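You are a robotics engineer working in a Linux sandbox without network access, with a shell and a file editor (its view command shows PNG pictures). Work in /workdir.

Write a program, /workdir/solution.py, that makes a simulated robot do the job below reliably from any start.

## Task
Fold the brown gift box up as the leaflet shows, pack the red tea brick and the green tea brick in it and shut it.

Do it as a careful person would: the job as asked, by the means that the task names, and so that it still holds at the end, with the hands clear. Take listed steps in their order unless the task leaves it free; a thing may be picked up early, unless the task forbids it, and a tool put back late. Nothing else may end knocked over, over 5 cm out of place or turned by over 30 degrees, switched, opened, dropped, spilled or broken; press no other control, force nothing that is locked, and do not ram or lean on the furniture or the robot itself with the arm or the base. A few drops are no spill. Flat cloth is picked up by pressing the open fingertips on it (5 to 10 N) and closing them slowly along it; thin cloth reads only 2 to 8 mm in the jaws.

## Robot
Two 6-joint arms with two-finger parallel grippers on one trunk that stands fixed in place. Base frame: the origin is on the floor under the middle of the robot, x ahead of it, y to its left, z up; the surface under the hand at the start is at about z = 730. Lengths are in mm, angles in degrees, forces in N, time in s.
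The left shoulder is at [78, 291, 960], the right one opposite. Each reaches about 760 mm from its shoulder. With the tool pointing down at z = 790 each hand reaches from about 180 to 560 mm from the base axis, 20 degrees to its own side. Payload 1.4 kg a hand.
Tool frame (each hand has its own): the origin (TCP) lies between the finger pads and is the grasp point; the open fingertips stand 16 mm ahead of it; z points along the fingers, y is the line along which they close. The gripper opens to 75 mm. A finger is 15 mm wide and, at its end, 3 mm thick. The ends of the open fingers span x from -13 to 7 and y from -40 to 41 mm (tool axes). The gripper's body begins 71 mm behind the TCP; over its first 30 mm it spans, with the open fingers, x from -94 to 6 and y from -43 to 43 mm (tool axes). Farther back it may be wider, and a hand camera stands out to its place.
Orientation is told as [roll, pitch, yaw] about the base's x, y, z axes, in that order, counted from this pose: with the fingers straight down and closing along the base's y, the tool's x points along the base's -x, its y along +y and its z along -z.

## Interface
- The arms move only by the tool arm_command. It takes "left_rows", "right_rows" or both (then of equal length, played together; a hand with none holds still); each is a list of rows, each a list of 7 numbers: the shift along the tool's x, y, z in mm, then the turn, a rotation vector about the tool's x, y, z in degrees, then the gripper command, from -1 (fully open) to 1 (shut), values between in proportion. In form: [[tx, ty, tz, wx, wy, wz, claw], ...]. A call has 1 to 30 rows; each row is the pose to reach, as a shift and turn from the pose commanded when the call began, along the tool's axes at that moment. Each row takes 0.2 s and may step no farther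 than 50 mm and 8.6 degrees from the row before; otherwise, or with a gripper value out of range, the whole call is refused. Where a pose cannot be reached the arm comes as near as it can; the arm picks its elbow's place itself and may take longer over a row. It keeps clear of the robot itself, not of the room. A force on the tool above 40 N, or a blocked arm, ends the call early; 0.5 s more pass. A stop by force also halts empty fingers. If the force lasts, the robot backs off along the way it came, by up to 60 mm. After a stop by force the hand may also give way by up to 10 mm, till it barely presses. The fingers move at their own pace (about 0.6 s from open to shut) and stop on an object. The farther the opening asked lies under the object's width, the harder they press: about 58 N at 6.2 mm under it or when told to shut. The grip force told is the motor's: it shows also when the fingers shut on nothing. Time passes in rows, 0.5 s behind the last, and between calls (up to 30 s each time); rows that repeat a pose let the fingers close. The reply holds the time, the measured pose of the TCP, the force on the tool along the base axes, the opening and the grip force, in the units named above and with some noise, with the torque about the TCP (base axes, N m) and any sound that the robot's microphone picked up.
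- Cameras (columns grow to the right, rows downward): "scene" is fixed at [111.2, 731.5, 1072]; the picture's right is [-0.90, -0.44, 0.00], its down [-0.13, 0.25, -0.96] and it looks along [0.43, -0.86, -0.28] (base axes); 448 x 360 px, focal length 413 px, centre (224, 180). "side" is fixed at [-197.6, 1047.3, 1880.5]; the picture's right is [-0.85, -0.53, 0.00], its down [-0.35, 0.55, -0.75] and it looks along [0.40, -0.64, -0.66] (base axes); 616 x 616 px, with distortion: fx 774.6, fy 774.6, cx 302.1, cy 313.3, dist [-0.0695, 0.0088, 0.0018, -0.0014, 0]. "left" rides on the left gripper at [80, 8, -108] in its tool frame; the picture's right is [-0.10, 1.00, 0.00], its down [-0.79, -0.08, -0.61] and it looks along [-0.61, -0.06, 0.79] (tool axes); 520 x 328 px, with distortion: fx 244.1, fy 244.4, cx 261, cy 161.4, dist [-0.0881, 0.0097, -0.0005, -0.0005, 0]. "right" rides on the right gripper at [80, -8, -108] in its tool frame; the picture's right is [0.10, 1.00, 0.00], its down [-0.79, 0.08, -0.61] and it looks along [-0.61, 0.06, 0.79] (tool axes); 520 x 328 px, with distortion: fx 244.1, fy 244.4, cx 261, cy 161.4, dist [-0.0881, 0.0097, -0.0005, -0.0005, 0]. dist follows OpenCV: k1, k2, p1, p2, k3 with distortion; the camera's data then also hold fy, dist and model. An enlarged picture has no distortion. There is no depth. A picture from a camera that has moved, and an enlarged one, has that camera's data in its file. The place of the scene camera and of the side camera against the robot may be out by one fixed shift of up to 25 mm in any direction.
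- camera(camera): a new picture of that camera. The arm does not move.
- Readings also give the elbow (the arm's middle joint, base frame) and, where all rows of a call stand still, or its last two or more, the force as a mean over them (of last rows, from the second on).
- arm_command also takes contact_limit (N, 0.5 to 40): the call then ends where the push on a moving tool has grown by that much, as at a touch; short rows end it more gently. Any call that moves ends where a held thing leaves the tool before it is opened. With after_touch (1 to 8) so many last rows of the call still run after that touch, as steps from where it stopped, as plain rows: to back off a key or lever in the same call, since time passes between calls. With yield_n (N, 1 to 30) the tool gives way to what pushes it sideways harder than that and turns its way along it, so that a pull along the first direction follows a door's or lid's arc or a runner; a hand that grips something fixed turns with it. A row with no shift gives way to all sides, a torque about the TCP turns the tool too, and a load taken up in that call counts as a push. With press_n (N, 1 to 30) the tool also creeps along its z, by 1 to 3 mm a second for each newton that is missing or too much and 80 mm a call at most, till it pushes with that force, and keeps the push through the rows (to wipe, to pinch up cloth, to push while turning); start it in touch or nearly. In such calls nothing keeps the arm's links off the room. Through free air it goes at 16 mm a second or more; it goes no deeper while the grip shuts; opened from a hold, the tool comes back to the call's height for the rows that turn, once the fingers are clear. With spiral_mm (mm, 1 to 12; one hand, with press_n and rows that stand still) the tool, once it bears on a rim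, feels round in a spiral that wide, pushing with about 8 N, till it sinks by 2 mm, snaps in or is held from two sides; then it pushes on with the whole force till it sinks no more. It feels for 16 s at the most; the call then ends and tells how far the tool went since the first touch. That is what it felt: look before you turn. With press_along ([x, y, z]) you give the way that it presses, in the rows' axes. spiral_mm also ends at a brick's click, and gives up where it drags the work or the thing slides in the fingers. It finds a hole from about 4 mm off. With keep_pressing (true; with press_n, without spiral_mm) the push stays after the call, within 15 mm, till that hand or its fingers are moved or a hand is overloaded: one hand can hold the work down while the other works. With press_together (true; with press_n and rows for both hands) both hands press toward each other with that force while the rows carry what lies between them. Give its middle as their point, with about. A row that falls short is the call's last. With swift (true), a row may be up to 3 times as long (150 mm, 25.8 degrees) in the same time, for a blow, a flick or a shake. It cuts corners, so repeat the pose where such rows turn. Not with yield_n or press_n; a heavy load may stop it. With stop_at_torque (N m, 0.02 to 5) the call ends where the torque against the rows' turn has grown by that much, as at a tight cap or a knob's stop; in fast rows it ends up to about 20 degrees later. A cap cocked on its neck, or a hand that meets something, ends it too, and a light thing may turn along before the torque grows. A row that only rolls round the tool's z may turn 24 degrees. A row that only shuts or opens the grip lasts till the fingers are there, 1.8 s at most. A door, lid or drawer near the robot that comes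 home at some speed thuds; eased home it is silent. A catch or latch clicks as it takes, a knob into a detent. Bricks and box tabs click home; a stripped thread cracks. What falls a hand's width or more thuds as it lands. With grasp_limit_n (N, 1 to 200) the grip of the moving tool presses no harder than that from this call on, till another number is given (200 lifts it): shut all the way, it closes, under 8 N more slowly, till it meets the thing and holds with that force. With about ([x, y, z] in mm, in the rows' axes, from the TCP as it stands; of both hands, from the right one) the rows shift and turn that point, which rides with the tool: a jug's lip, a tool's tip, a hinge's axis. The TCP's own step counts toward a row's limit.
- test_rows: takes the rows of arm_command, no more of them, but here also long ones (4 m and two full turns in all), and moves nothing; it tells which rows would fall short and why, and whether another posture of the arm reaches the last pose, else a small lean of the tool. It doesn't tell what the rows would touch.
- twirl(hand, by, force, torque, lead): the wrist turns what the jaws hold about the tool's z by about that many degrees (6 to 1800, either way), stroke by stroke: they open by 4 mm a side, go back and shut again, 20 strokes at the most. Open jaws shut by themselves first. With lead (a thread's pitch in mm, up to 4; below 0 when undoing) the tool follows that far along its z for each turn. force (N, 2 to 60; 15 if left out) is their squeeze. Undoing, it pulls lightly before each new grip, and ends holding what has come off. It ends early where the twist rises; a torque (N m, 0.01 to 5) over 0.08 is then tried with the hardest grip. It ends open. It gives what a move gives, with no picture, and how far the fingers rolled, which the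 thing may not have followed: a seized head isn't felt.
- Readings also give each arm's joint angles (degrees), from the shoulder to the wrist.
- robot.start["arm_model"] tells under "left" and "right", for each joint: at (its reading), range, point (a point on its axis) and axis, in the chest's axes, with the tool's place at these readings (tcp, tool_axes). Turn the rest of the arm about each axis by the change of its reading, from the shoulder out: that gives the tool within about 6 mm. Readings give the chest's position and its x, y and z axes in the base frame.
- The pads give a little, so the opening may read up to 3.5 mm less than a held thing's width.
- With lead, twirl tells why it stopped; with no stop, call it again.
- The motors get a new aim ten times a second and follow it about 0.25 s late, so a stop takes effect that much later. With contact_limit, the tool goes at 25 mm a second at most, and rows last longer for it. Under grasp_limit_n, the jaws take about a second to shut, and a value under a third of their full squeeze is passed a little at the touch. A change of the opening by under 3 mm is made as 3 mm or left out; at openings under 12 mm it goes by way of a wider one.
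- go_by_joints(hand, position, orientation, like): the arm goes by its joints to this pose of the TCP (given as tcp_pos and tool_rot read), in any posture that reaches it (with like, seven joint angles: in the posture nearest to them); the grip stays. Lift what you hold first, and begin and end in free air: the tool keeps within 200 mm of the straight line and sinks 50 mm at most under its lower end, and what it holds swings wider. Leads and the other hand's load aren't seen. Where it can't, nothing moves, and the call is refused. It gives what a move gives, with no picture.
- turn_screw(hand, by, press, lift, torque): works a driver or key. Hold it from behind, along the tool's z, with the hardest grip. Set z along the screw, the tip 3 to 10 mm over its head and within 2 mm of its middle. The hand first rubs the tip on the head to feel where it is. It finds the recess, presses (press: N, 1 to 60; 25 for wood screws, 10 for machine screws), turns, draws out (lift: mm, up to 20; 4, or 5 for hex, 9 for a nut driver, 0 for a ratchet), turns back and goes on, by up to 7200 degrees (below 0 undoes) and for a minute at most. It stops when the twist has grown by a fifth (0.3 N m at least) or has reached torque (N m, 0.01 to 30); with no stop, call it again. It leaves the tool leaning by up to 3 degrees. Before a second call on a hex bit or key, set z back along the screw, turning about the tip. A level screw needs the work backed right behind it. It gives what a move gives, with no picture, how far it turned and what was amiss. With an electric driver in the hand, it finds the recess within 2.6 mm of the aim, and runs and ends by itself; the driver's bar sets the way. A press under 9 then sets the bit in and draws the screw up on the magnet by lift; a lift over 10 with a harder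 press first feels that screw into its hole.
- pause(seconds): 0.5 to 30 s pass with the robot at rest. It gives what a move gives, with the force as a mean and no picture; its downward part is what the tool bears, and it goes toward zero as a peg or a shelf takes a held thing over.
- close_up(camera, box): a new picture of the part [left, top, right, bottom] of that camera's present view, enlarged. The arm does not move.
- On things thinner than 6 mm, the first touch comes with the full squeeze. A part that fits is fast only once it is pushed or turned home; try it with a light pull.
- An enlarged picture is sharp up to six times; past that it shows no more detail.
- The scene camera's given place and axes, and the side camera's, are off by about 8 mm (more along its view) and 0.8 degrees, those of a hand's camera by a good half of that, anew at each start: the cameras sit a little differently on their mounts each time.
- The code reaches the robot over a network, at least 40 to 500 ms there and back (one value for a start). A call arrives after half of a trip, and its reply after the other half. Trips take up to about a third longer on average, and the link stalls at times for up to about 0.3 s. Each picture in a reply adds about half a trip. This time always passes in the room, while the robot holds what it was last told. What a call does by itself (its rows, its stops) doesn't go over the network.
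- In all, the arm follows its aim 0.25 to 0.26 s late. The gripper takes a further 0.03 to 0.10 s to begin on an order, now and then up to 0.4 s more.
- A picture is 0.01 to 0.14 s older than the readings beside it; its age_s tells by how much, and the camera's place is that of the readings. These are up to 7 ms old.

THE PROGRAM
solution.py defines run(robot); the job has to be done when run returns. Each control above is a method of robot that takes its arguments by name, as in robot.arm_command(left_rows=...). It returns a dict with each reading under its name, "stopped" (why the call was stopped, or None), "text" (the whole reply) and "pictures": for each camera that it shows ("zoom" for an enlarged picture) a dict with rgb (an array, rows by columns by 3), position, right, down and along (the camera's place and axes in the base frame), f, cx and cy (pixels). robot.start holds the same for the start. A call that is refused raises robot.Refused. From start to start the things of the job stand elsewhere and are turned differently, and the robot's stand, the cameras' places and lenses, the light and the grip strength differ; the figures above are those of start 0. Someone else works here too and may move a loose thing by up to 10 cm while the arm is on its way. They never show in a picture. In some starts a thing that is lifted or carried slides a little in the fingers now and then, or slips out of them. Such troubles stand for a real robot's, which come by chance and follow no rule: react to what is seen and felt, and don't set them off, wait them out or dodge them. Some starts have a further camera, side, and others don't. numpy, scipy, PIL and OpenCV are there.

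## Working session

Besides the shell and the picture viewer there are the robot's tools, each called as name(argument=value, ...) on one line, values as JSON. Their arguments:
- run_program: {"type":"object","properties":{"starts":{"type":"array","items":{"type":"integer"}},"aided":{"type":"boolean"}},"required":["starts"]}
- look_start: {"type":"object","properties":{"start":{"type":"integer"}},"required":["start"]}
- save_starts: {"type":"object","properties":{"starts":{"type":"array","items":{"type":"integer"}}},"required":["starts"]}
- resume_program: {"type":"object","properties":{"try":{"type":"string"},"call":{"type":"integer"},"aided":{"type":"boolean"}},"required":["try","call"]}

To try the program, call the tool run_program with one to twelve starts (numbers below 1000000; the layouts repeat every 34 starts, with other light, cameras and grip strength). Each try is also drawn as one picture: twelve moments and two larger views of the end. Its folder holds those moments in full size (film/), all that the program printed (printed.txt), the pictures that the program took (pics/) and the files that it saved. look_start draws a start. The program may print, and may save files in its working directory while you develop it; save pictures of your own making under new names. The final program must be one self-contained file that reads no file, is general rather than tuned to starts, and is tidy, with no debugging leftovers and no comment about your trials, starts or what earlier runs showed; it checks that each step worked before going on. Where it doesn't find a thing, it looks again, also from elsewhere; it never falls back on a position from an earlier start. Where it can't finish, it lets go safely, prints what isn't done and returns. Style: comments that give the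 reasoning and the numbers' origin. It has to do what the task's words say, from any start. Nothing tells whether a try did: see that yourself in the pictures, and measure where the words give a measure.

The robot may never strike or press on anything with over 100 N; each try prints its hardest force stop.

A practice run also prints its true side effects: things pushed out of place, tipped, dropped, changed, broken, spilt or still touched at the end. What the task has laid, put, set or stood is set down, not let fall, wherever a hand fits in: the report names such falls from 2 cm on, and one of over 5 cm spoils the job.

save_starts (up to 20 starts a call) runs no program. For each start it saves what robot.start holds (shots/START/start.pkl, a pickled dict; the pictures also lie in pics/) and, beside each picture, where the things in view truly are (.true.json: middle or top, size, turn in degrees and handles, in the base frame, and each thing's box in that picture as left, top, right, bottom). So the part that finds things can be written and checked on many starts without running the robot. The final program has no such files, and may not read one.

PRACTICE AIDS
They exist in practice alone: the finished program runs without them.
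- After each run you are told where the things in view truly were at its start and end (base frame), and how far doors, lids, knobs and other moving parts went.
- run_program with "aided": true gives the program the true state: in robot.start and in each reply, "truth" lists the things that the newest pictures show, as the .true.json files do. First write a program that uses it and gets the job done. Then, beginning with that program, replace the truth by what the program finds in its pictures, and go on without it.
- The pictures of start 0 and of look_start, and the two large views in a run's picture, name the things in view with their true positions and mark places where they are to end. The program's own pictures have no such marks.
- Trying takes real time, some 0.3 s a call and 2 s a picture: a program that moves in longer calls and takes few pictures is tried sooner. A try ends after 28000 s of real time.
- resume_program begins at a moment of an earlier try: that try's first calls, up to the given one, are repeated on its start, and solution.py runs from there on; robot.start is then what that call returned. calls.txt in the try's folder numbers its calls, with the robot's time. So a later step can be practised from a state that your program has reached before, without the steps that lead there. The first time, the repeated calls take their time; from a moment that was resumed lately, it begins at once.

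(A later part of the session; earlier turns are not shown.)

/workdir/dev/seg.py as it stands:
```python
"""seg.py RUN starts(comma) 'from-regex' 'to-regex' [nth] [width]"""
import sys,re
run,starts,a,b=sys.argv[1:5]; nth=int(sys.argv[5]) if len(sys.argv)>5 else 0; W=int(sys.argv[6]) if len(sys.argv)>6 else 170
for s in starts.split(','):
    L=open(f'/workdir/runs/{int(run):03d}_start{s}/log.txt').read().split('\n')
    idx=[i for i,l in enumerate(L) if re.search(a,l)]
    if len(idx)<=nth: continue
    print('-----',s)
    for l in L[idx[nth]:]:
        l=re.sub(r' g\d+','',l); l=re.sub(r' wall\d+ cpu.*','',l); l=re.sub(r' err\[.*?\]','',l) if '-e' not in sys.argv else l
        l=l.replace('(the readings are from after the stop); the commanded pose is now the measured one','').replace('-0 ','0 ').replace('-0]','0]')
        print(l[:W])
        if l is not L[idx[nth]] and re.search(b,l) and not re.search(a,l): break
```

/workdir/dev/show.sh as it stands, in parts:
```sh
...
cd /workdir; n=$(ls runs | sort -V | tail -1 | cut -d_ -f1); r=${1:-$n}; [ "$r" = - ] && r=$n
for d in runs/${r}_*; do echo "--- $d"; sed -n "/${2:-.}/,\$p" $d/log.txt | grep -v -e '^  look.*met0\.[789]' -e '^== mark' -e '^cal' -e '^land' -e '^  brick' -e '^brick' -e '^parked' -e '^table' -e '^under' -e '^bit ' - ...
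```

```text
truly, parts that move: brown gift box left front ear turns from 90 (shut) to 0 (open) degrees: -0 at the start, -17.9 to 139.6 on the way, 89.5 at the end; brown gift box inner wall turns from 90 (shut) to 0 (open) degrees: 0 at the start, -0.1 to 111.3 on the way, 98.5 at the end; brown gift box wall top turns from 90 (shut) to 0 (open) degrees: -0 at the start, -0 to 95.2 on the way, 80.3 at the end; brown gift box front wall turns from 90 (shut) to 0 (open) degrees: -0 at the start, -0.6 to 91.5 on the way, 89.3 at the end; brown gift box left side turns from 90 (shut) to 0 (open) degrees: 0 at the start, 0 to 142.2 on the way, 88.3 at the end; brown gift box right front ear turns from 90 (shut) to 0 (open) degrees: -0 at the start, -16.4 to 139.5 on the way, 89.5 at the end; brown gift box left back ear turns from 90 (shut) to 0 (open) degrees: 0 at the start, -17.9 to 147.4 on the way, 86.4 at the end; brown gift box back wall turns from 90 (shut) to 0 (open) degrees: -0 at the start, -1.9 to 90.7 on the way, 11.7 at the end
Stopped: lid: stopped in row 14 (right hand): the force on the tool passed its limit at 44 N (the readings are from after the stop); the commanded pose is now the measured one. Not done: lid

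start 131: the program ran to its end; ended at 1293 s after 543 calls; force stops 1, the hardest at 40 N; side effects: none; picture: runs/057_start131/film.png
truly, at the start (base frame, mm): brown gift box middle [392.0, 52.0, 731.0], turned -89.0 degrees; red tea brick middle [453.0, 277.0, 741.0], turned -135.0 degrees; brown gift box inside top [394.0, 52.0, 733.0], turned -89.0 degrees; green tea brick middle [447.0, -216.0, 741.0], turned -155.0 degrees; brown gift box left front ear middle [303.0, 151.0, 731.0], turned to -0.0 degrees (shut 90.0, open 0.0); brown gift box left side middle [391.0, 153.0, 731.0], turned to 0.0 degrees (shut 90.0, open 0.0); brown gift box left back ear middle [476.0, 154.0, 731.0], turned to 0.0 degrees (shut 90.0, open 0.0); brown gift box front wall middle [306.0, 51.0, 731.0], turned to -0.0 degrees (shut 90.0, open 0.0); brown gift box wall top middle [283.0, 50.0, 731.0], turned to -0.0 degrees (shut 90.0, open 0.0); brown gift box inner wall middle [260.0, 50.0, 731.0], turned to 0.0 degrees (shut 90.0, open 0.0); brown gift box back wall middle [478.0, 53.0, 731.0], turned to -0.0 degrees (shut 90.0, open 0.0); brown gift box left lid wing middle [560.0, 146.0, 731.0], turned to 0.0 degrees (shut 90.0, open 0.0); brown gift box right front ear middle [306.0, -50.0, 731.0], turned to -0.0 degrees (shut 90.0, open 0.0); brown gift box right side middle [394.0, -49.0, 731.0], turned to 0.0 degrees (shut 90.0, open 0.0); brown gift box lid middle [559.0, 54.0, 731.0], turned to 0.0 degrees (shut 90.0, open 0.0); brown gift box right back ear middle [479.0, -48.0, 731.0], turned to 0.0 degrees (shut 90.0, open 0.0)
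truly, at the end (base frame, mm): brown gift box middle [357.0, -88.0, 731.0], turned -16.0 degrees; red tea brick middle [327.0, -82.0, 744.0], turned -16.0 degrees; brown gift box inside top [357.0, -87.0, 733.0], turned -16.0 degrees; green tea brick middle [390.0, -99.0, 744.0], turned -15.0 degrees; brown gift box wall top middle [339.0, -150.0, 771.0], turned to 83.5 degrees (shut 90.0, open 0.0); brown gift box front wall middle [339.0, -153.0, 751.0], turned to 89.2 degrees (shut 90.0, open 0.0); brown gift box right front ear middle [394.0, -165.0, 751.0], turned to 89.5 degrees (shut 90.0, open 0.0); brown gift box inner wall middle [340.0, -146.0, 752.0], turned to 95.4 degrees (shut 90.0, open 0.0); brown gift box lid flap middle [342.0, -142.0, 757.0], turned to 86.6 degrees (shut 90.0, open 0.0); brown gift box left front ear middle [284.0, -134.0, 751.0], turned to 89.5 degrees (shut 90.0, open 0.0); brown gift box lid middle [358.0, -81.0, 771.0], turned to 92.4 degrees (shut 90.0, open 0.0); brown gift box right side middle [435.0, -110.0, 751.0], turned to 90.3 degrees (shut 90.0, open 0.0); brown gift box right lid wing middle [430.0, -104.0, 757.0], turned to 98.5 degrees (shut 90.0, open 0.0); brown gift box left lid wing middle [286.0, -64.0, 757.0], turned to 98.7 degrees (shut 90.0, open 0.0); brown gift box left side middle [278.0, -66.0, 751.0], turned to 88.8 degrees (shut 90.0, open 0.0); brown gift box right back ear middle [431.0, -43.0, 751.0], turned to 89.3 degrees (shut 90.0, open 0.0)
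truly, parts that move: brown gift box left front ear turns from 90 (shut) to 0 (open) degrees: -0 at the start, -17.5 to 139.5 on the way, 89.5 at the end; brown gift box left side turns from 90 (shut) to 0 (open) degrees: 0 at the start, 0 to 142 on the way, 88.8 at the end; brown gift box left back ear turns from 90 (shut) to 0 (open) degrees: 0 at the start, -17.5 to 145.9 on the way, 89.4 at the end; brown gift box front wall turns from 90 (shut) to 0 (open) degrees: -0 at the start, -0.4 to 92 on the way, 89.2 at the end; brown gift box wall top turns from 90 (shut) to 0 (open) degrees: -0 at the start, -0 to 98.1 on the way, 83.5 at the end; brown gift box inner wall turns from 90 (shut) to 0 (open) degrees: 0 at the start, -0.1 to 111.1 on the way, 95.4 at the end; brown gift box back wall turns from 90 (shut) to 0 (open) degrees: -0 at the start, -3.8 to 90.7 on the way, 86.7 at the end; brown gift box left lid wing turns from 90 (shut) to 0 (open) degrees: 0 at the start, 0 to 167.2 on the way, 98.7 at the end

start 133: the program ran to its end; ended at 1630 s after 624 calls; force stops 1, the hardest at 64 N; side effects: none; picture: runs/057_start133/film.png
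truly, at the start (base frame, mm): brown gift box middle [449.0, 122.0, 731.0], turned -91.0 degrees; red tea brick middle [480.0, 282.0, 741.0], turned -115.0 degrees; brown gift box inside top [451.0, 122.0, 733.0], turned -91.0 degrees; green tea brick middle [515.0, -176.0, 741.0], turned 125.0 degrees; brown gift box left front ear middle [364.0, 224.0, 731.0], turned to -0.0 degrees (shut 90.0, open 0.0); brown gift box left side middle [452.0, 223.0, 731.0], turned to 0.0 degrees (shut 90.0, open 0.0); brown gift box front wall middle [363.0, 123.0, 731.0], turned to -0.0 degrees (shut 90.0, open 0.0); brown gift box wall top middle [340.0, 124.0, 731.0], turned to -0.0 degrees (shut 90.0, open 0.0); brown gift box inner wall middle [318.0, 124.0, 731.0], turned to 0.0 degrees (shut 90.0, open 0.0); brown gift box left back ear middle [537.0, 221.0, 731.0], turned to 0.0 degrees (shut 90.0, open 0.0); brown gift box back wall middle [536.0, 120.0, 731.0], turned to -0.0 degrees (shut 90.0, open 0.0); brown gift box right front ear middle [360.0, 23.0, 731.0], turned to -0.0 degrees (shut 90.0, open 0.0); brown gift box right side middle [447.0, 20.0, 731.0], turned to 0.0 degrees (shut 90.0, open 0.0); brown gift box left lid wing middle [621.0, 209.0, 731.0], turned to 0.0 degrees (shut 90.0, open 0.0); brown gift box right back ear middle [533.0, 19.0, 731.0], turned to 0.0 degrees (shut 90.0, open 0.0); brown gift box lid middle [617.0, 118.0, 731.0], turned to 0.0 degrees (shut 90.0, open 0.0)
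truly, at the end (base frame, mm): brown gift box middle [402.0, 8.0, 731.0], turned 18.0 degrees; red tea brick middle [370.0, 2.0, 744.0], turned -162.0 degrees; brown gift box inside top [401.0, 9.0, 733.0], turned 18.0 degrees; green tea brick middle [432.0, 16.0, 744.0], turned 18.0 degrees; brown gift box left front ear middle [366.0, -70.0, 751.0], turned to 89.5 degrees (shut 90.0, open 0.0); brown gift box back wall middle [381.0, 72.0, 751.0], turned to 86.8 degrees (shut 90.0, open 0.0); brown gift box wall top middle [421.0, -53.0, 771.0], turned to 80.6 degrees (shut 90.0, open 0.0); brown gift box right back ear middle [439.0, 86.0, 751.0], turned to 89.5 degrees (shut 90.0, open 0.0); brown gift box front wall middle [422.0, -56.0, 751.0], turned to 89.3 degrees (shut 90.0, open 0.0); brown gift box left back ear middle [326.0, 50.0, 751.0], turned to 89.2 degrees (shut 90.0, open 0.0); brown gift box inner wall middle [420.0, -49.0, 752.0], turned to 98.2 degrees (shut 90.0, open 0.0); brown gift box lid flap middle [419.0, -45.0, 755.0], turned to 85.9 degrees (shut 90.0, open 0.0); brown gift box left side middle [324.0, -17.0, 751.0], turned to 89.0 degrees (shut 90.0, open 0.0); brown gift box left lid wing middle [329.0, -11.0, 756.0], turned to 97.3 degrees (shut 90.0, open 0.0)
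truly, parts that move: brown gift box left front ear turns from 90 (shut) to 0 (open) degrees: -0 at the start, -12.3 to 139.7 on the way, 89.5 at the end; brown gift box left side turns from 90 (shut) to 0 (open) degrees: 0 at the start, 0 to 140.1 on the way, 89 at the end; brown gift box front wall turns from 90 (shut) to 0 (open) degrees: -0 at the start, -0.5 to 92.3 on the way, 89.3 at the end; brown gift box wall top turns from 90 (shut) to 0 (open) degrees: -0 at the start, -0.2 to 101.3 on the way, 80.6 at the end; brown gift box inner wall turns from 90 (shut) to 0 (open) degrees: 0 at the start, 0 to 110.4 on the way, 98.2 at the end; brown gift box left back ear turns from 90 (shut) to 0 (open) degrees: 0 at the start, -12.3 to 148.2 on the way, 89.2 at the end; brown gift box back wall turns from 90 (shut) to 0 (open) degrees: -0 at the start, -5.5 to 90.7 on the way, 86.8 at the end; brown gift box right front ear turns from 90 (shut) to 0 (open) degrees: -0 at the start, -13.5 to 139.4 on the way, 89.5 at the end

start 135: the program ran to its end; ended at 766 s after 310 calls; force stops 0; side effects: none; picture: runs/057_start135/film.png
truly, at the start (base frame, mm): brown gift box middle [444.0, 53.0, 731.0], turned -107.0 degrees; red tea brick middle [432.0, 280.0, 741.0], turned -37.0 degrees; brown gift box inside top [446.0, 52.0, 733.0], turned -107.0 degrees; green tea brick middle [381.0, -134.0, 741.0], turned 66.0 degrees; brown gift box left front ear middle [389.0, 175.0, 731.0], turned to -0.0 degrees (shut 90.0, open 0.0); brown gift box right front ear middle [331.0, -19.0, 731.0], turned to -0.0 degrees (shut 90.0, open 0.0); brown gift box right side middle [415.0, -44.0, 731.0], turned to 0.0 degrees (shut 90.0,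 open 0.0); brown gift box inner wall middle [318.0, 91.0, 731.0], turned to 0.0 degrees (shut 90.0, open 0.0); brown gift box wall top middle [339.0, 84.0, 731.0], turned to -0.0 degrees (shut 90.0, open 0.0); brown gift box front wall middle [361.0, 78.0, 731.0], turned to -0.0 degrees (shut 90.0, open 0.0); brown gift box left side middle [473.0, 150.0, 731.0], turned to 0.0 degrees (shut 90.0, open 0.0); brown gift box right back ear middle [497.0, -68.0, 731.0], turned to 0.0 degrees (shut 90.0, open 0.0); brown gift box left back ear middle [555.0, 125.0, 731.0], turned to 0.0 degrees (shut 90.0, open 0.0); brown gift box back wall middle [527.0, 28.0, 731.0], turned to -0.0 degrees (shut 90.0, open 0.0); brown gift box right lid wing middle [580.0, -84.0, 731.0], turned to 0.0 degrees (shut 90.0, open 0.0); brown gift box lid middle [604.0, 5.0, 731.0], turned to 0.0 degrees (shut 90.0, open 0.0)
truly, at the end (base frame, mm): brown gift box middle [522.0, -2.0, 732.0], turned 28.0 degrees; red tea brick middle [401.0, 424.0, 741.0], turned -71.0 degrees; brown gift box inside top [521.0, -1.0, 733.0], turned 28.0 degrees; green tea brick middle [400.0, -426.0, 741.0], turned 68.0 degrees; brown gift box lid flap middle [407.0, 213.0, 732.0], turned to 0.3 degrees (shut 90.0, open 0.0); brown gift box lid middle [443.0, 145.0, 731.0], turned to 0.4 degrees (shut 90.0, open 0.0); brown gift box left lid wing middle [361.0, 104.0, 732.0], turned to 0.7 degrees (shut 90.0, open 0.0); brown gift box right lid wing middle [522.0, 191.0, 732.0], turned to 0.2 degrees (shut 90.0, open 0.0); brown gift box left back ear middle [414.0, 37.0, 751.0], turned to 11.6 degrees (shut 90.0, open 0.0); brown gift box back wall middle [481.0, 74.0, 732.0], turned to -0.5 degrees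 (shut 90.0, open 0.0); brown gift box left front ear middle [502.0, -85.0, 750.0], turned to 89.5 degrees (shut 90.0, open 0.0); brown gift box right back ear middle [543.0, 83.0, 751.0], turned to 85.1 degrees (shut 90.0, open 0.0); brown gift box left side middle [450.0, -41.0, 751.0], turned to 91.5 degrees (shut 90.0, open 0.0)
truly, parts that move: brown gift box left front ear turns from 90 (shut) to 0 (open) degrees: -0 at the start, -12.9 to 137.9 on the way, 89.5 at the end; brown gift box right front ear turns from 90 (shut) to 0 (open) degrees: -0 at the start, -18.4 to 138.8 on the way, 89.5 at the end; brown gift box right side turns from 90 (shut) to 0 (open) degrees: 0 at the start, 0 to 142.4 on the way, 91.4 at the end; brown gift box inner wall turns from 90 (shut) to 0 (open) degrees: 0 at the start, -0.1 to 112.1 on the way, 99.6 at the end; brown gift box wall top turns from 90 (shut) to 0 (open) degrees: -0 at the start, -0 to 94.8 on the way, 79.1 at the end; brown gift box front wall turns from 90 (shut) to 0 (open) degrees: -0 at the start, -0.4 to 92.5 on the way, 89.4 at the end; brown gift box left side turns from 90 (shut) to 0 (open) degrees: 0 at the start, 0 to 140.4 on the way, 91.5 at the end; brown gift box right back ear turns from 90 (shut) to 0 (open) degrees: 0 at the start, -18.4 to 146 on the way, 85.1 at the end
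Stopped: left back ear: as the arm can: row 1 (row 1: the arm would meet the other arm; short by 22.0 mm and 3.0 degrees). Not done: left back ear, left lid wing, right lid wing, lid flap, back wall, red tea brick, green tea brick, lid
```

```bash
cd /workdir; for s in 109 111 113 117 119 121 125 127 129 131 133 135; do echo "-- $s $(grep 'mark lid call' runs/057_start$s/log.txt | cut -c1-40)"; grep "AGAIN\|lost the brick" runs/057_start$s/log.txt | sed 's/ g[0-9]*//g; s/(the readings.*//' | cut -c1-200; done; python3 dev/seg.py 057 109 'WORK tabs' 'mark recovered' 0 170 -e | grep -v "^hold"
```

```text
-- 109 
AGAIN c250 t585 l:F[0 -1 -0] w39.3 r:F[-1 2 -1] w0.0 B[444 161]-76 tabs the front wall does not lock
AGAIN c296 t694 l:F[-0 2 -1] w39.6 r:F[-0 0 -1] w0.0 B[446 160]-77 tabs the front wall does not lock
AGAIN c343 t806 l:F[-0 0 -0] w39.8 r:F[0 0 -1] w0.0 B[446 158]-78 tabs the front wall does not lock
AGAIN c390 t923 l:F[0 1 -1] w39.9 r:F[0 -1 -1] w0.0 B[448 155]-80 tabs the front wall does not lock
AGAIN c439 t1034 l:F[-0 -0 -1] w39.1 r:F[-1 3 -1] w0.0 B[449 152]-81 tabs the front wall does not lock
-- 111 == mark lid call 578 t1412 wall2566 cpu8
AGAIN c261 t639 l:F[0 -1 -0] w0.0 r:F[0 -2 -1] w40.0 B[401 -7]103 tabs the front wall does not lock
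-- 113 == mark lid call 552 t1294 wall2356 cpu8
AGAIN c434 t1045 r:F[-2 -0 6] w0.0 B[363 -149]62 back wall stopped in row 9 (right hand): the force on the tool passed its limit at 46 N (the reading
AGAIN c452 t1079 l:F[1 0 1] w2.0 r:F[-11 -1 31] w0.0 B[365 -144]62 WT=88 IW=91 LF=69 back wall stopped in row 1 (right hand): the force on the tool passed its limit at 40 N (the reading
-- 117 == mark lid call 545 t1303 wall2399 cpu7
-- 119 == mark lid call 561 t1336 wall2445 cpu9
AGAIN c413 t1005 l:F[-2 -2 1] w0.0 B[366 178]-42 RLW=26 right lid wing stopped in row 19 (left hand): the held thing left the tool; the commanded pose is now the
-- 121 == mark lid call 535 t1256 wall2335 cpu7
-- 125 == mark lid call 540 t1275 wall2429 cpu6
-- 127 == mark lid call 537 t1332 wall2394 cpu6
-- 129 
AGAIN c548 t1299 l:F[1 1 -0] w20.8 r:F[0 0 -1] w0.0 B[360 -82]-73 lid the lid does not stay shut
AGAIN c561 t1324 r:F[-2 -3 13] w35.6 B[419 -93]-73 tilt2 moving the box the box is not where it was
AGAIN c596 t1400 l:F[0 -0 0] w0.0 r:F[2 1 0] w20.8 B[397 -102]71 LBE=88 BW=39 LLW=99 RBE=88 LID=66 RLW=99 lid as the arm can: row 12 (row 12: joint 4 at its end (1 is at the shoulder); short by 3.0 mm
AGAIN c646 t1504 l:F[0 0 1] w0.0 r:F[2 -0 0] w20.8 B[393 -86]72 LBE=86 BW=38 LLW=99 RBE=87 LID=62 RLW=99 lid as the arm can: row 2 (row 2: joint 4 at its end (1 is at the shoulder); short by 4.0 mm a
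AGAIN c675 t1573 l:F[-7 1 6] w0.0 r:F[2 -0 3] w0.0 B[369 -67]-88 LFE=91 LS=88 BW=48 LLW=77 LID=73 lid stopped in row 18 (right hand): the force on the tool passed its limit at 45 N (the readin
AGAIN c705 t1637 l:F[-4 -0 5] w0.0 r:F[2 2 3] w0.0 B[365 -38]-92 BW=50 LLW=80 LID=71 lid stopped in row 14 (right hand): the force on the tool passed its limit at 44 N (the readin
-- 131 == mark lid call 541 t1286 wall2392 cpu6
-- 133 == mark lid call 622 t1621 wall2835 cpu9
AGAIN c429 t1134 l:F[0 1 6] w0.0 r:F[2 4 25] w0.0 B[512 8]-135 right back ear the jaws have missed the card
AGAIN c521 t1371 l:F[0 -3 6] w0.0 r:F[-0 -0 1] w0.0 B[519 8]-136 back wall stopped in row 8 (right hand): the force on the tool passed its limit at 64 N (the reading
-- 135 
AGAIN c296 t738 l:F[-2 -3 8] w0.0 r:F[2 -2 3] w2.0 B[522 -2]118 LS=92 LBE=28 left back ear stopped in row 4 (left hand): the arm was blocked (arm near the other arm); the commanded 
AGAIN c301 t748 r:F[0 -1 -1] w15.8 B[522 -2]118 LBE=12 left back ear stopped in row 5 (left hand): the arm was blocked (arm near the other arm); the commanded 
AGAIN c306 t756 r:F[0 1 0] w30.0 B[522 -2]118 left back ear as the arm can: row 2 (row 2: the arm would meet the other arm; short by 25.0 mm and 3.0 d
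AGAIN c307 t758 r:F[0 0 -1] w30.0 B[522 -2]118 left back ear as the arm can: row 1 (row 1: the arm would meet the other arm; short by 22.0 mm and 3.0 d
AGAIN c308 t758 r:F[-1 -0 -0] w30.0 B[522 -2]118 left back ear as the arm can: row 1 (row 1: the arm would meet the other arm; short by 22.0 mm and 3.0 d
----- 109
WORK tabs left 12
  look right c215 met0.79 box[449.5 161.5 -74.5] err[0.2 2.7 4.1 1.5 -4.0 0.4] WT=52/46
  look left c219 met0.86 box[449.6 161.4 -74.2] err[1.8 -1.5 2.0 -0.5 -1.3 0.7] WT=51/46
touch -4 [0.9 -1.7 0.0] [-0.1 -1.1 -2.9] [-2 2 6]
stood c227 t523 l:F[-5 0 -3] w64.4 r:F[5 -3 20] w0.0 B[444 165]-75 LFE=97 WT=44 FW=91 LS=81 RFE=97 RS=80 12 [0.6 27.6] [-0.0 -0.0 -2.9]
over c228 t525 l:F[-3 -1 1] w47.3 r:F[5 -2 20] w0.0 B[444 164]-75 [28.9 67.8] [-0.0 30.5]
ready c229 t527 l:F[-5 2 1] w37.4 r:F[5 -1 20] w0.0 B[445 164]-75 LFE=99 RFE=98 [28.3 56.5] [0.9 31.0]
  # 230 ['stopped in row 20 (left hand): the held thing left the tool; the commanded pose is now the measured one']
turn147 c231 t534 l:F[-4 -1 4] w29.5 r:F[7 -3 25] w0.0 B[445 164]-75 LFE=90 WT=67 IW=80 FW=88 LS=86 RFE=90 RS=86 [28.2 6.5] [-1.3 6.6]
down c232 t535 l:F[-3 0 4] w29.5 r:F[7 -2 24] w0.0 B[445 164]-75 LFE=91 RFE=91
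squeezed c233 t538 l:F[-3 2 0] w8.5 r:F[7 -3 24] w0.0 B[445 164]-75 LFE=90 WT=69 IW=112 FW=90 LS=88 RFE=90 RS=88 [4.3 5.8]
eased c234 t540 l:F[-2 3 -1] w8.6 r:F[7 -3 23] w0.0 B[446 165]-75 WT=69 IW=111 8.3 [4.3 8.3]
wiped c235 t545 l:F[-3 4 18] w8.6 r:F[7 -3 23] w0.0 B[446 165]-75 WT=70 IW=110 [3.9 5.5]
  # 236 ['stopped in row 10 (left hand): the held thing left the tool; the commanded pose is now the measured one']
eased c237 t549 l:F[-2 2 -1] w9.6 r:F[7 -4 23] w0.0 B[447 165]-76 WT=70 BW=1 9.3 [4.1 7.4]
  # 238 ['stopped in row 4 (left hand): the held thing left the tool; the commanded pose is now the measured one']
wiped c239 t555 l:F[-4 -1 4] w9.4 r:F[6 -3 23] w0.0 B[447 166]-76 WT=71 IW=109 [3.9 0.5]
  # 240 ['stopped in row 10 (left hand): the held thing left the tool; the commanded pose is now the measured one']
eased c241 t559 l:F[-5 -1 1] w9.4 r:F[7 -3 22] w0.0 B[447 166]-76 WT=69 IW=111 9.0 [3.7 7.7]
wiped c242 t564 l:F[-5 0 4] w9.4 r:F[7 -3 23] w0.0 B[447 166]-76 WT=71 IW=109 [3.6 0.4]
eased c243 t567 l:F[-2 2 0] w9.2 r:F[6 -2 22] w0.0 B[447 166]-76 WT=68 IW=112 8.2 [3.5 6.7]
wiped c244 t571 l:F[-6 -1 3] w9.2 r:F[7 -4 22] w0.0 B[447 166]-76 WT=71 IW=109 [3.8 0.6]
eased c245 t574 l:F[-3 0 -1] w9.2 r:F[6 -3 22] w0.0 B[448 166]-76 tilt1 WT=68 IW=112 8.1 [3.6 7.2]
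wiped c246 t579 l:F[-6 -2 2] w9.2 r:F[7 -2 21] w0.0 B[448 166]-76 WT=71 IW=109 [3.6 0.5]
opened c247 t580 l:F[1 2 -1] w40.3 r:F[5 -2 21] w0.0 B[448 166]-76 LFE=89 WT=55 IW=83 FW=84 RFE=89
  look left c249 met0.90 box[449.8 161.7 -74.0] err[-0.8 -4.9 -1.6 -0.6 -1.2 1.6] WT=51/37 IW=51/65
rolled c250 t585 l:F[0 -1 0] w39.3 r:F[-1 2 -1] w0.0 B[444 161]-76 LFE=82 WT=37 IW=65 FW=52 LS=84 RFE=82 BW=0 RS=84
AGAIN c250 t585 l:F[0 -1 0] w39.3 r:F[-1 2 -1] w0.0 B[444 161]-76 tabs the front wall does not lock
overlook c259 t597 B[444 161]-76 0.82 [450.2 164.6 -75.1] FW=51 WT=47 IW=54 LS=85 LFE=80 LBE=-2 RS=84 RFE=76
== mark recovered call 259 t597
```

```bash
cd /workdir; python3 dev/seg.py 057 135 'mark tabs' 'END' 0 210 -e | sed 's/WT=.*//' | head -70
```

```text
----- 135
== mark tabs call 251 t607
WORK right back ear left 5
  look right c255 met0.83 box[459.1 155.7 -77.6] err[4.5 1.4 5.6 -1.3 -0.3 0.9] LS=84/88 LFE=82/90 RS=84/88 RFE=82/90
hold c257 t625 r:F[3 -2 24] w0.0 B[455 154]-79
  look left c259 met0.71 box[458.6 155.3 -78.2] err[5.5 7.2 5.4 4.5 1.4 -1.3] LS=84/88 LFE=82/90 RS=84/88 RFE=82/90
gripped c261 t634 l:F[0 0 0] w2.0 r:F[3 -2 23] w0.0 B[457 155]-79 RS=90 RBE=1
ear far c262 t640 l:F[3 2 0] w2.0 r:F[3 -2 23] w0.0 B[457 155]-79 tilt1 RS=91 RBE=146 BW=-5 LID=4 [-1.3 2.7 0.3]
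  look left c265 met0.91 box[459.6 156.1 -78.1] err[3.2 5.2 0.8 3.2 1.5 -1.1] LS=84/88 LFE=82/90 RS=84/91 RFE=82/90 RBE=80/85
ear done c266 t654 l:F[2 1 -1] w24.1 r:F[0 0 -2] w0.0 B[456 154]-80 RS=91 RBE=85 BW=-1 LID=1
== mark right back ear call 266 t654
move left 16 [520 0] 120
  look left c269 met0.80 box[459.4 156.0 -78.1] err[4.7 5.8 1.3 2.9 4.5 -1.2] LFE=82/90 RS=84/91 RFE=83/90
gripped c271 t671 l:F[0 1 0] w2.0 B[456 154]-80 BW=0
  look left c275 met0.88 box[443.2 -10.4 69.5] err[3.6 5.2 8.1 3.2 1.7 -1.2] LFE=82/90 RS=84/91 RFE=83/90
moved c275 t685 l:F[-1 0 0] w30.0 B[443 -10]69
move right 21 [520 0] 120
  look right c278 met0.69 box[445.6 -10.1 69.8] err[-1.3 -0.1 5.8 -2.1 -0.7 0.1] LFE=82/90 RS=84/91 RFE=83/90
gripped c280 t699 r:F[-1 1 1] w2.0 B[445 -12]68 tilt2
  look right c283 met0.78 box[523.8 1.5 119.5] err[-1.8 -0.3 5.3 -2.2 -2.2 0.1] LFE=82/90 RS=84/91 RFE=83/90
moved c283 t706 r:F[0 0 -1] w30.0 B[522 -2]118 LID=-0
== mark moved call 283 t706
WORK left back ear right 6
  look left c286 met0.91 box[526.6 1.3 119.0] err[1.5 3.4 3.3 1.8 2.3 -2.5] LFE=82/90 RS=84/91 RFE=83/90
hold c289 t722 l:F[0 -1 22] w0.0 B[522 -2]118
  look right c291 met0.74 box[526.2 0.9 118.8] err[-0.5 -0.2 4.4 -2.3 -2.1 -0.6] LFE=82/90 RS=84/91 RFE=83/90
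gripped c293 t734 l:F[-1 -1 22] w0.0 r:F[1 -1 2] w2.0 B[522 -2]118 LS=91
  # 294 ['right hand out of reach, approached as far as the arm can: row 5 (row 5: the arm would meet the other arm; short by 2.0 mm and 4.0 degrees)']
  # 295 ['right hand out of reach, approached as far as the arm can: row 1 (row 1: the arm would meet the other arm; short by 2.0 mm and 4.0 degrees)']
  # 296 ['stopped in row 4 (left hand): the arm was blocked (arm near the other arm); the commanded pose is now the measured one']
AGAIN c296 t738 l:F[-2 -3 8] w0.0 r:F[2 -2 3] w2.0 B[522 -2]118 LS=92 LBE=28 left back ear stopped in row 4 (left hand): the arm was blocked (arm near the other arm); the commanded 
  route left -20
  # 301 ['stopped in row 5 (left hand): the arm was blocked (arm near the other arm); the commanded pose is now the measured one']
AGAIN c301 t748 r:F[0 -1 -1] w15.8 B[522 -2]118 LBE=12 left back ear stopped in row 5 (left hand): the arm was blocked (arm near the other arm); the commanded 
  route left -7
  # 306 ['left hand out of reach, approached as far as the arm can: row 2 (row 2: the arm would meet the other arm; short by 25.0 mm and 3.0 degrees)']
AGAIN c306 t756 r:F[0 1 0] w30.0 B[522 -2]118 left back ear as the arm can: row 2 (row 2: the arm would meet the other arm; short by 25.0 mm and 3.0 d
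  route left -6
  # 307 ['left hand out of reach, approached as far as the arm can: row 1 (row 1: the arm would meet the other arm; short by 22.0 mm and 3.0 degrees)']
AGAIN c307 t758 r:F[0 0 -1] w30.0 B[522 -2]118 left back ear as the arm can: row 1 (row 1: the arm would meet the other arm; short by 22.0 mm and 3.0 d
  route left -5
  # 308 ['left hand out of reach, approached as far as the arm can: row 1 (row 1: the arm would meet the other arm; short by 22.0 mm and 3.0 degrees)']
AGAIN c308 t758 r:F[-1 0 0] w30.0 B[522 -2]118 left back ear as the arm can: row 1 (row 1: the arm would meet the other arm; short by 22.0 mm and 3.0 d
STUCK left back ear: as the arm can: row 1 (row 1: the arm would meet the other arm; short by 22.0 mm and 3.0 degrees)
END c310 t766 B[522 -2]118
```

```bash
cd /workdir; python3 dev/seg.py 057 129 'mark .* tea brick' 'mark recovered' 1 200 -e | sed 's/ WT=[0-9]*\/.*//; s/ LFE=[0-9]*\/.*//' | head -60;  python3 dev/seg.py 057 131 'WORK lid (left|right)' 'mark lid' 1 200 -e | sed 's/ WT=[0-9]*\/.*//; s/ LFE=[0-9]*\/.*//'
```

```text
----- 129
== mark red tea brick call 509 t1220
WORK lid right 11
  look left c512 met0.88 box[353.5 -75.7 -72.8] err[-4.9 -1.0 4.6 -0.2 -3.1 1.3]
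hold c517 t1237 l:F[0 -1 1] w0.0 B[355 -75]-74
  look right c519 met0.87 box[353.3 -75.2 -73.4] err[2.4 -0.6 6.4 -0.3 -5.1 -0.4]
leaning c521 t1247 l:F[0 0 0] w0.0 r:F[1 -2 1] w0.0 B[352 -64]-74 BW=91 RBE=90 LID=52 [77.5 91.7] [-23.2 0.8]
  look left c524 met0.80 box[353.6 -75.1 -73.5] err[-5.9 -0.6 4.4 -0.2 -3.1 1.1]
taken c528 t1258 l:F[0 0 1] w20.8 r:F[0 0 1] w0.0 B[359 -75]-74 LID=64 LF=58 [77.5 90.0] [3.1 83.5]
  look right c530 met0.88 box[353.8 -74.8 -73.7] err[-4.6 1.2 6.6 2.6 -2.6 -0.2] LID=59/64
ridge c534 t1270 l:F[0 0 1] w20.8 r:F[1 -1 25] w0.0 B[359 -75]-74 LBE=90 [-23.2 24.3] [3.4 82.1]
  look left c535 met0.81 box[355.7 -73.8 -73.2] err[-5.6 -0.6 3.3 -0.4 -3.1 0.9]
placed c535 t1270 l:F[0 0 1] w20.8 r:F[1 -1 25] w0.0 B[359 -75]-74 [-23.7 24.3] [3.8 82.7]
turn156 c536 t1272 l:F[-2 -2 2] w20.8 r:F[2 -2 25] w0.0 B[359 -75]-74 BW=90 LF=68 [-23.7 24.3] [7.4 80.4]
turn158 c537 t1274 l:F[-4 -1 3] w20.8 r:F[5 -1 22] w0.0 B[359 -75]-74 LBE=89 BW=84 RBE=89 LID=73 LF=70 [-27.0 24.2] [9.9 72.0]
turn159 c538 t1275 l:F[-9 1 6] w20.8 r:F[5 -2 24] w0.0 B[359 -76]-74 tilt2 LLW=98 LID=78 RLW=98 LF=67 [-28.9 24.0] [10.6 67.0]
turn160 c539 t1277 l:F[-15 0 8] w20.8 r:F[6 0 20] w0.0 B[359 -77]-74 tilt6 BW=85 LLW=98 LID=83 RLW=97 LF=64 [-31.5 24.0] [11.9 61.9]
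turn165 c540 t1279 l:F[-12 1 5] w20.4 r:F[4 -1 24] w0.0 B[359 -79]-73 tilt1 LID=85 LF=54 [-30.5 24.3] [6.9 48.1]
turn169.5 c541 t1281 l:F[-18 1 14] w20.4 r:F[6 0 21] w0.0 B[359 -81]-73 LF=52 [-31.4 24.4] [7.2 43.2]
released c542 t1284 l:F[-1 -2 0] w21.2 r:F[2 0 24] w0.0 B[359 -81]-73 BW=86 LF=50 [-32.2 24.4] [4.6 45.9]
pressed c545 t1294 l:F[-2 1 14] w20.8 r:F[0 0 -1] w0.0 B[360 -82]-73 LS=89 LBE=93 RBE=90 LID=92 LF=1
  look left c548 met0.81 box[358.3 -78.0 -72.2] err[-6.4 0.4 4.8 0.4 -3.8 0.8] BW=59/51 LID=37/53 LF=44/22
shut c548 t1299 l:F[1 1 0] w20.8 r:F[0 0 -1] w0.0 B[360 -82]-73 LBE=86 BW=51 RBE=86 LID=53 LF=22 96.55379670379318
AGAIN c548 t1299 l:F[1 1 0] w20.8 r:F[0 0 -1] w0.0 B[360 -82]-73 lid the lid does not stay shut
overlook c557 t1312 B[360 -82]-73 0.84 [358.6 -84.9 -72.8] FW=87 WT=83 IW=100 BW=50 LID=53 LF=24 LS=86 LFE=82 LBE=77 LLW=98 RS=87 RFE=81 RBE=83 RLW=98
== mark recovered call 557 t1312
```

```bash
cd /workdir; cat src/e_plan.py; for s in 109 111 113 117 119 121 125 127 129 131 133 135; do echo "-- $s"; grep "^turn147\|^squeezed.*\] *$\|^eased\|^wiped\|click\|^pressed" runs/057_start$s/log.txt | head -15 | awk '{t=$1; w="";g=""; for(i=1;i<=NF;i++){ if($i ~ /^w[0-9]/ && $i!="w0.0"){w=$i; g=$(i+1)} }; s=""; for(i=1;i<=NF;i++) if($i ~ /^WT=/) s=$i; if (t=="#") printf "CLICK | "; else printf "%s %s %s %s z%s | ", substr(t,1,2), w, g, s, $NF}'; echo; done
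```

```text
# ---------------------------------------------------------------- choosing how to stand
GOOD, ENOUGH = 7, 4  # margins for choosing a new place for the box, and for leaving it where it lies


class Stance:
    """One way to do a piece of work: its settings, and the tool poses (box frame) that it passes."""

    def __init__(self, poses, width, cost=0.0, **settings):
        self.poses, self.width, self.cost = np.array(poses), width, cost
        self.__dict__.update(settings)


def margins(hand, stance, boxes, rig):
    """For each box pose, how far the stance keeps from joint limits (degrees) and from the room (mm)."""
    poses = boxes[:, None] @ stance.poses
    slack, balls = arm_balls(hand, poses, stance.width, rig.told(hand, poses))
    return np.minimum(np.minimum(slack, room_gap(balls, rig.far) / 2).min(1), 15) - stance.cost, balls


def choose(work, box, rig):
    """The best (margin, hand, stance, stance of the holding hand) for the box where it lies."""
    def ranked(stances, hand):
        found = [(*margins(hand, stance, box[None], rig), stance) for stance in stances]
        return sorted(((m[0], hand, stance, balls[0]) for m, balls, stance in found), key=lambda f: -f[0])

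    if not work.stances:  # it does not depend on where the box lies
        return 15, work.hands[0], None, None
    workers = sorted(sum((ranked(work.stances, hand) for hand in work.hands), []), key=lambda f: -f[0])
    if not work.holds:
        return (*workers[0][:3], None)
    holders, best = {hand: ranked(work.holds, hand) for hand in HANDS}, (-999, *workers[0][1:3], work.holds[0])
    for margin, hand, stance, balls in workers:
        for held, _, hold, hold_balls in holders[OTHER[hand]]:
            if min(margin, held) <= max(best[0], -5):
                break
            both = min(margin, held, work.gap(balls, hold_balls) / 2 - stance.cost - hold.cost)
            if both > best[0]:
                best = both, hand, stance, hold
    return best


def within_room(rig, boxes):
    """The box poses at which the box, as folded now, keeps within the room that the blank had."""
    P = box_corners(rig.world.angles()) @ np.swapaxes(boxes[:, :3, :3], 1, 2) + boxes[:, None, :3, 3]
    return boxes[(P[..., 0].max(1) < rig.far - 12) & (P[..., 0].min(1) > rig.near - 70) & (boxes[:, 0, 3] > rig.near + 50)
                 & (abs(P[..., 1]).max(1) < 345)]


def promise(work, boxes, rig):
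    """Like choose's margin for many box poses at once, but without the gap between the two arms."""
    def best(hand, stances, among):
        found = np.full(len(boxes), -99.0)
        for stance in stances:
            slack = solve_arm(hand, rig.told(hand, boxes[among, None] @ stance.poses))[1].min(1)
            better = np.flatnonzero(among)[np.minimum(slack, 15) - stance.cost > np.maximum(found[among], 0)]
            found[better] = np.maximum(found[better], margins(hand, stance, boxes[better], rig)[0])
        return found

    each = {hand: best(hand, work.stances, work.suits(boxes, rig)) for hand in work.hands}
    if work.holds:
        each = {hand: np.minimum(found, best(OTHER[hand], work.holds[::1 + len(work.holds) // 40], found > 0)) for hand, found in each.items()}
    return np.max(list(each.values()), 0)


def best_station(rig, steps, handle):
    """The place for the box at which the arms can do most of the next steps, each a list of works."""
    grid = itertools.product(range(320, 521, 10), range(-160, 161, 40), range(0, 360, 15))
    boxes, here = within_room(rig, np.array([planar(*place, TABLE) for place in grid])), rig.world.box()
    boxes = boxes[promise(handle, boxes, rig) > ENOUGH + 1]
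    turn = abs(wrap(np.degrees(np.arctan2(boxes[:, 1, 0], boxes[:, 0, 0])) - heading(here)))
    effort = turn / 60 + np.linalg.norm(boxes[:, :2, 3] - here[:2, 3], axis=1) / 200

    def scores(among, rate):
        score, going = -effort[among], np.ones(len(among), bool)
        for index, step in enumerate(steps):
            found = np.full((len(step), len(among)), -99.0)
            found[:, going] = [rate(work, boxes[among[going]]) for work in step]
            if index == 0:
                score += np.minimum(found.max(0), max(GOOD, step[0].least) + 4) * 4
            score += np.where(found > GOOD, np.minimum(found, GOOD + 5), 0).sum(0)
            going &= (found > GOOD).all(0)
            if not going.any():
                break
        return score

    def in_full(work, boxes):
        return [choose(work, box, rig)[0] if work.suits(box, rig) else -99 for box in boxes]

    likely, found = np.argsort(-scores(np.arange(len(boxes)), lambda work, boxes: promise(work, boxes, rig)))[:240], []
    while len(found) < len(likely) and max(found, default=0) < 4 * GOOD:
        found += list(scores(likely[len(found):len(found) + 40], in_full))
    return boxes[likely[np.argmax(found)]]


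def ways_to(rig, goal):
    """Rows of box poses from where it lies to goal, turning about its middle and keeping off the leaflet.

    The first is the straight one; the others swing out toward the robot's middle, or turn the long way round.
    """
    here, corners = rig.world.box(), box_corners(rig.world.angles())
    middle = pose(p=(corners.min(0) + corners.max(0)) / 2 * (1, 1, 0))
    limit = max(rig.far - 12, carry(here, corners)[:, 0].max())
    start, end, turn = (here @ middle)[:2, 3], (goal @ middle)[:2, 3], wrap(heading(goal) - heading(here))
    for turn, swing in itertools.product((turn, turn - np.copysign(360, turn))[:1 + (abs(turn) > 100)], (0, 1)):
        out = swing * (vec(410, 0) - (start + end) / 2)
        way = [planar(*(start + t * (end - start) + np.sin(np.pi * t) * out), heading(here) + t * turn, TABLE) @ inv(middle)
               for t in np.linspace(0, 1, 21)]
        yield np.array([shifted(box, -X * max(0, carry(box, corners)[:, 0].max() - limit)) for box in way])
-- 109
tu w29.5 g2 WT=67 z6.6] | sq w8.5 g41 WT=69 z5.8] | ea w8.6 g34 WT=69 z8.3] | wi w8.6 g33 WT=70 z5.5] | ea w9.6 g5 WT=70 z7.4] | wi w9.4 g4 WT=71 z0.5] | ea w9.4 g7 WT=69 z7.7] | wi w9.4 g7 WT=71 z0.4] | ea w9.2 g8 WT=68 z6.7] | wi w9.2 g9 WT=71 z0.6] | ea w9.2 g10 WT=68 z7.2] | wi w9.2 g10 WT=71 z0.5] | tu w27.8 g3 WT=51 z10.0] | sq w8.5 g42 WT=60 z8.3] | ea w9.2 g9 WT=67 z10.1] | 
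-- 111
tu w29.9 g6 WT=48 z16.0] | sq w8.6 g41  z6.8] | ea w8.6 g45 WT=70 z7.5] | wi w8.5 g45  z4.6] | ea w10.4 g6  z6.9] | wi w10.6 g6  z1.7] | ea w9.5 g4 WT=71 z6.9] | wi w9.5 g5 WT=76 z1.4] | ea w8.5 g54  z6.7] | wi w8.5 g55  z3.9] | ea w11.2 g2  z7.5] | wi w11.0 g1  z1.4] | tu w29.7 g2 WT=78 z12.4] | sq w8.6 g42 WT=78 z13.2] | ea w8.8 g30  z13.7] | 
-- 113
tu w29.2 g2 WT=96 z9.4] | sq w8.6 g40 WT=70 z10.5] | ea w9.2 g9  z12.8] | CLICK | wi w9.2 g8 WT=81 z3.5] | pr w21.2 g0  zLF=85 | 
-- 117
tu w28.7 g5 WT=82 z8.9] | sq w8.5 g43 WT=69 z9.7] | ea w9.2 g9  z10.3] | wi w9.2 g10 WT=79 z3.1] | CLICK | ea w9.2 g11 WT=79 z8.1] | wi w9.2 g11  z3.1] | pr w20.7 g0  zLF=85 | 
-- 119
tu w29.2 g4 WT=94 z8.1] | sq w8.5 g42 WT=70 z7.5] | ea w9.2 g8  z8.5] | CLICK | wi w9.4 g8 WT=80 z2.5] | pr w20.7 g0 WT=81 zLF=84 | 
-- 121
tu w28.8 g3 WT=97 z4.9] | sq w8.6 g40 WT=69 z5.5] | ea w9.2 g6 WT=70 z7.1] | CLICK | wi w9.4 g6 WT=80 z1.6] | pr w20.8 g0  zLID=94 | 
-- 125
tu w30.0 g5 WT=46 z18.9] | sq w8.5 g50 WT=68 z9.8] | ea w8.9 g32 WT=69 z10.0] | wi w8.9 g32 WT=72 z7.1] | ea w9.6 g4  z9.9] | wi w9.6 g4 WT=76 z3.6] | ea w9.6 g7  z8.8] | wi w9.6 g6 WT=78 z3.5] | ea w9.2 g9  z8.7] | wi w9.2 g9 WT=79 z3.2] | ea w9.2 g9  z8.0] | CLICK | wi w9.2 g10  z3.4] | pr w20.7 g0 WT=81 zLF=83 | 
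-- 127
tu w29.2 g3 WT=75 z5.3] | sq w8.4 g40 WT=68 z5.6] | ea w9.6 g5 WT=71 z8.1] | wi w9.6 g6 WT=78 z2.4] | ea w9.6 g9 WT=78 z6.3] | wi w9.6 g9 WT=80 z2.4] | CLICK | ea w9.6 g10  z7.2] | wi w9.6 g10  z2.3] | pr w20.8 g1  zLF=86 | 
-- 129
tu w28.8 g3 WT=76 z5.7] | sq w8.4 g41 WT=69 z5.4] | ea w8.4 g50  z5.6] | wi w8.4 g49  z3.0] | ea w10.4 g4 WT=71 z5.2] | wi w10.0 g3 WT=76 z-1.6] | ea w9.6 g4  z4.0] | wi w9.6 g5 WT=78 z-2.0] | ea w9.6 g8  z3.5] | wi w9.6 g8 WT=80 z-1.6] | ea w9.6 g9  z3.2] | CLICK | wi w9.6 g10  z-1.6] | pr w20.8 g0  zLF=1 | 
-- 131
tu w28.3 g2 WT=95 z9.3] | sq w8.8 g41 WT=69 z8.8] | ea w9.4 g7 WT=71 z11.0] | CLICK | wi w9.4 g8 WT=80 z3.3] | pr w21.0 g0  zLF=87 | 
-- 133
tu w29.7 g7 WT=46 z17.1] | sq w8.5 g42 WT=70 z6.4] | ea w9.0 g30 WT=72 z7.0] | wi w9.0 g30 WT=76 z4.2] | ea w9.9 g8 WT=78 z5.6] | CLICK | wi w9.9 g8 WT=80 z2.2] | pr w20.9 g0  zRLW=99 | 
-- 135
tu w29.0 g2 WT=86 z10.6] | sq w8.6 g41 WT=68 z10.5] | ea w9.2 g6 WT=70 z13.4] | wi w9.6 g7 WT=80 z2.4] | CLICK | ea w9.2 g10  z10.1] | wi w9.2 g10  z2.5] | 
```

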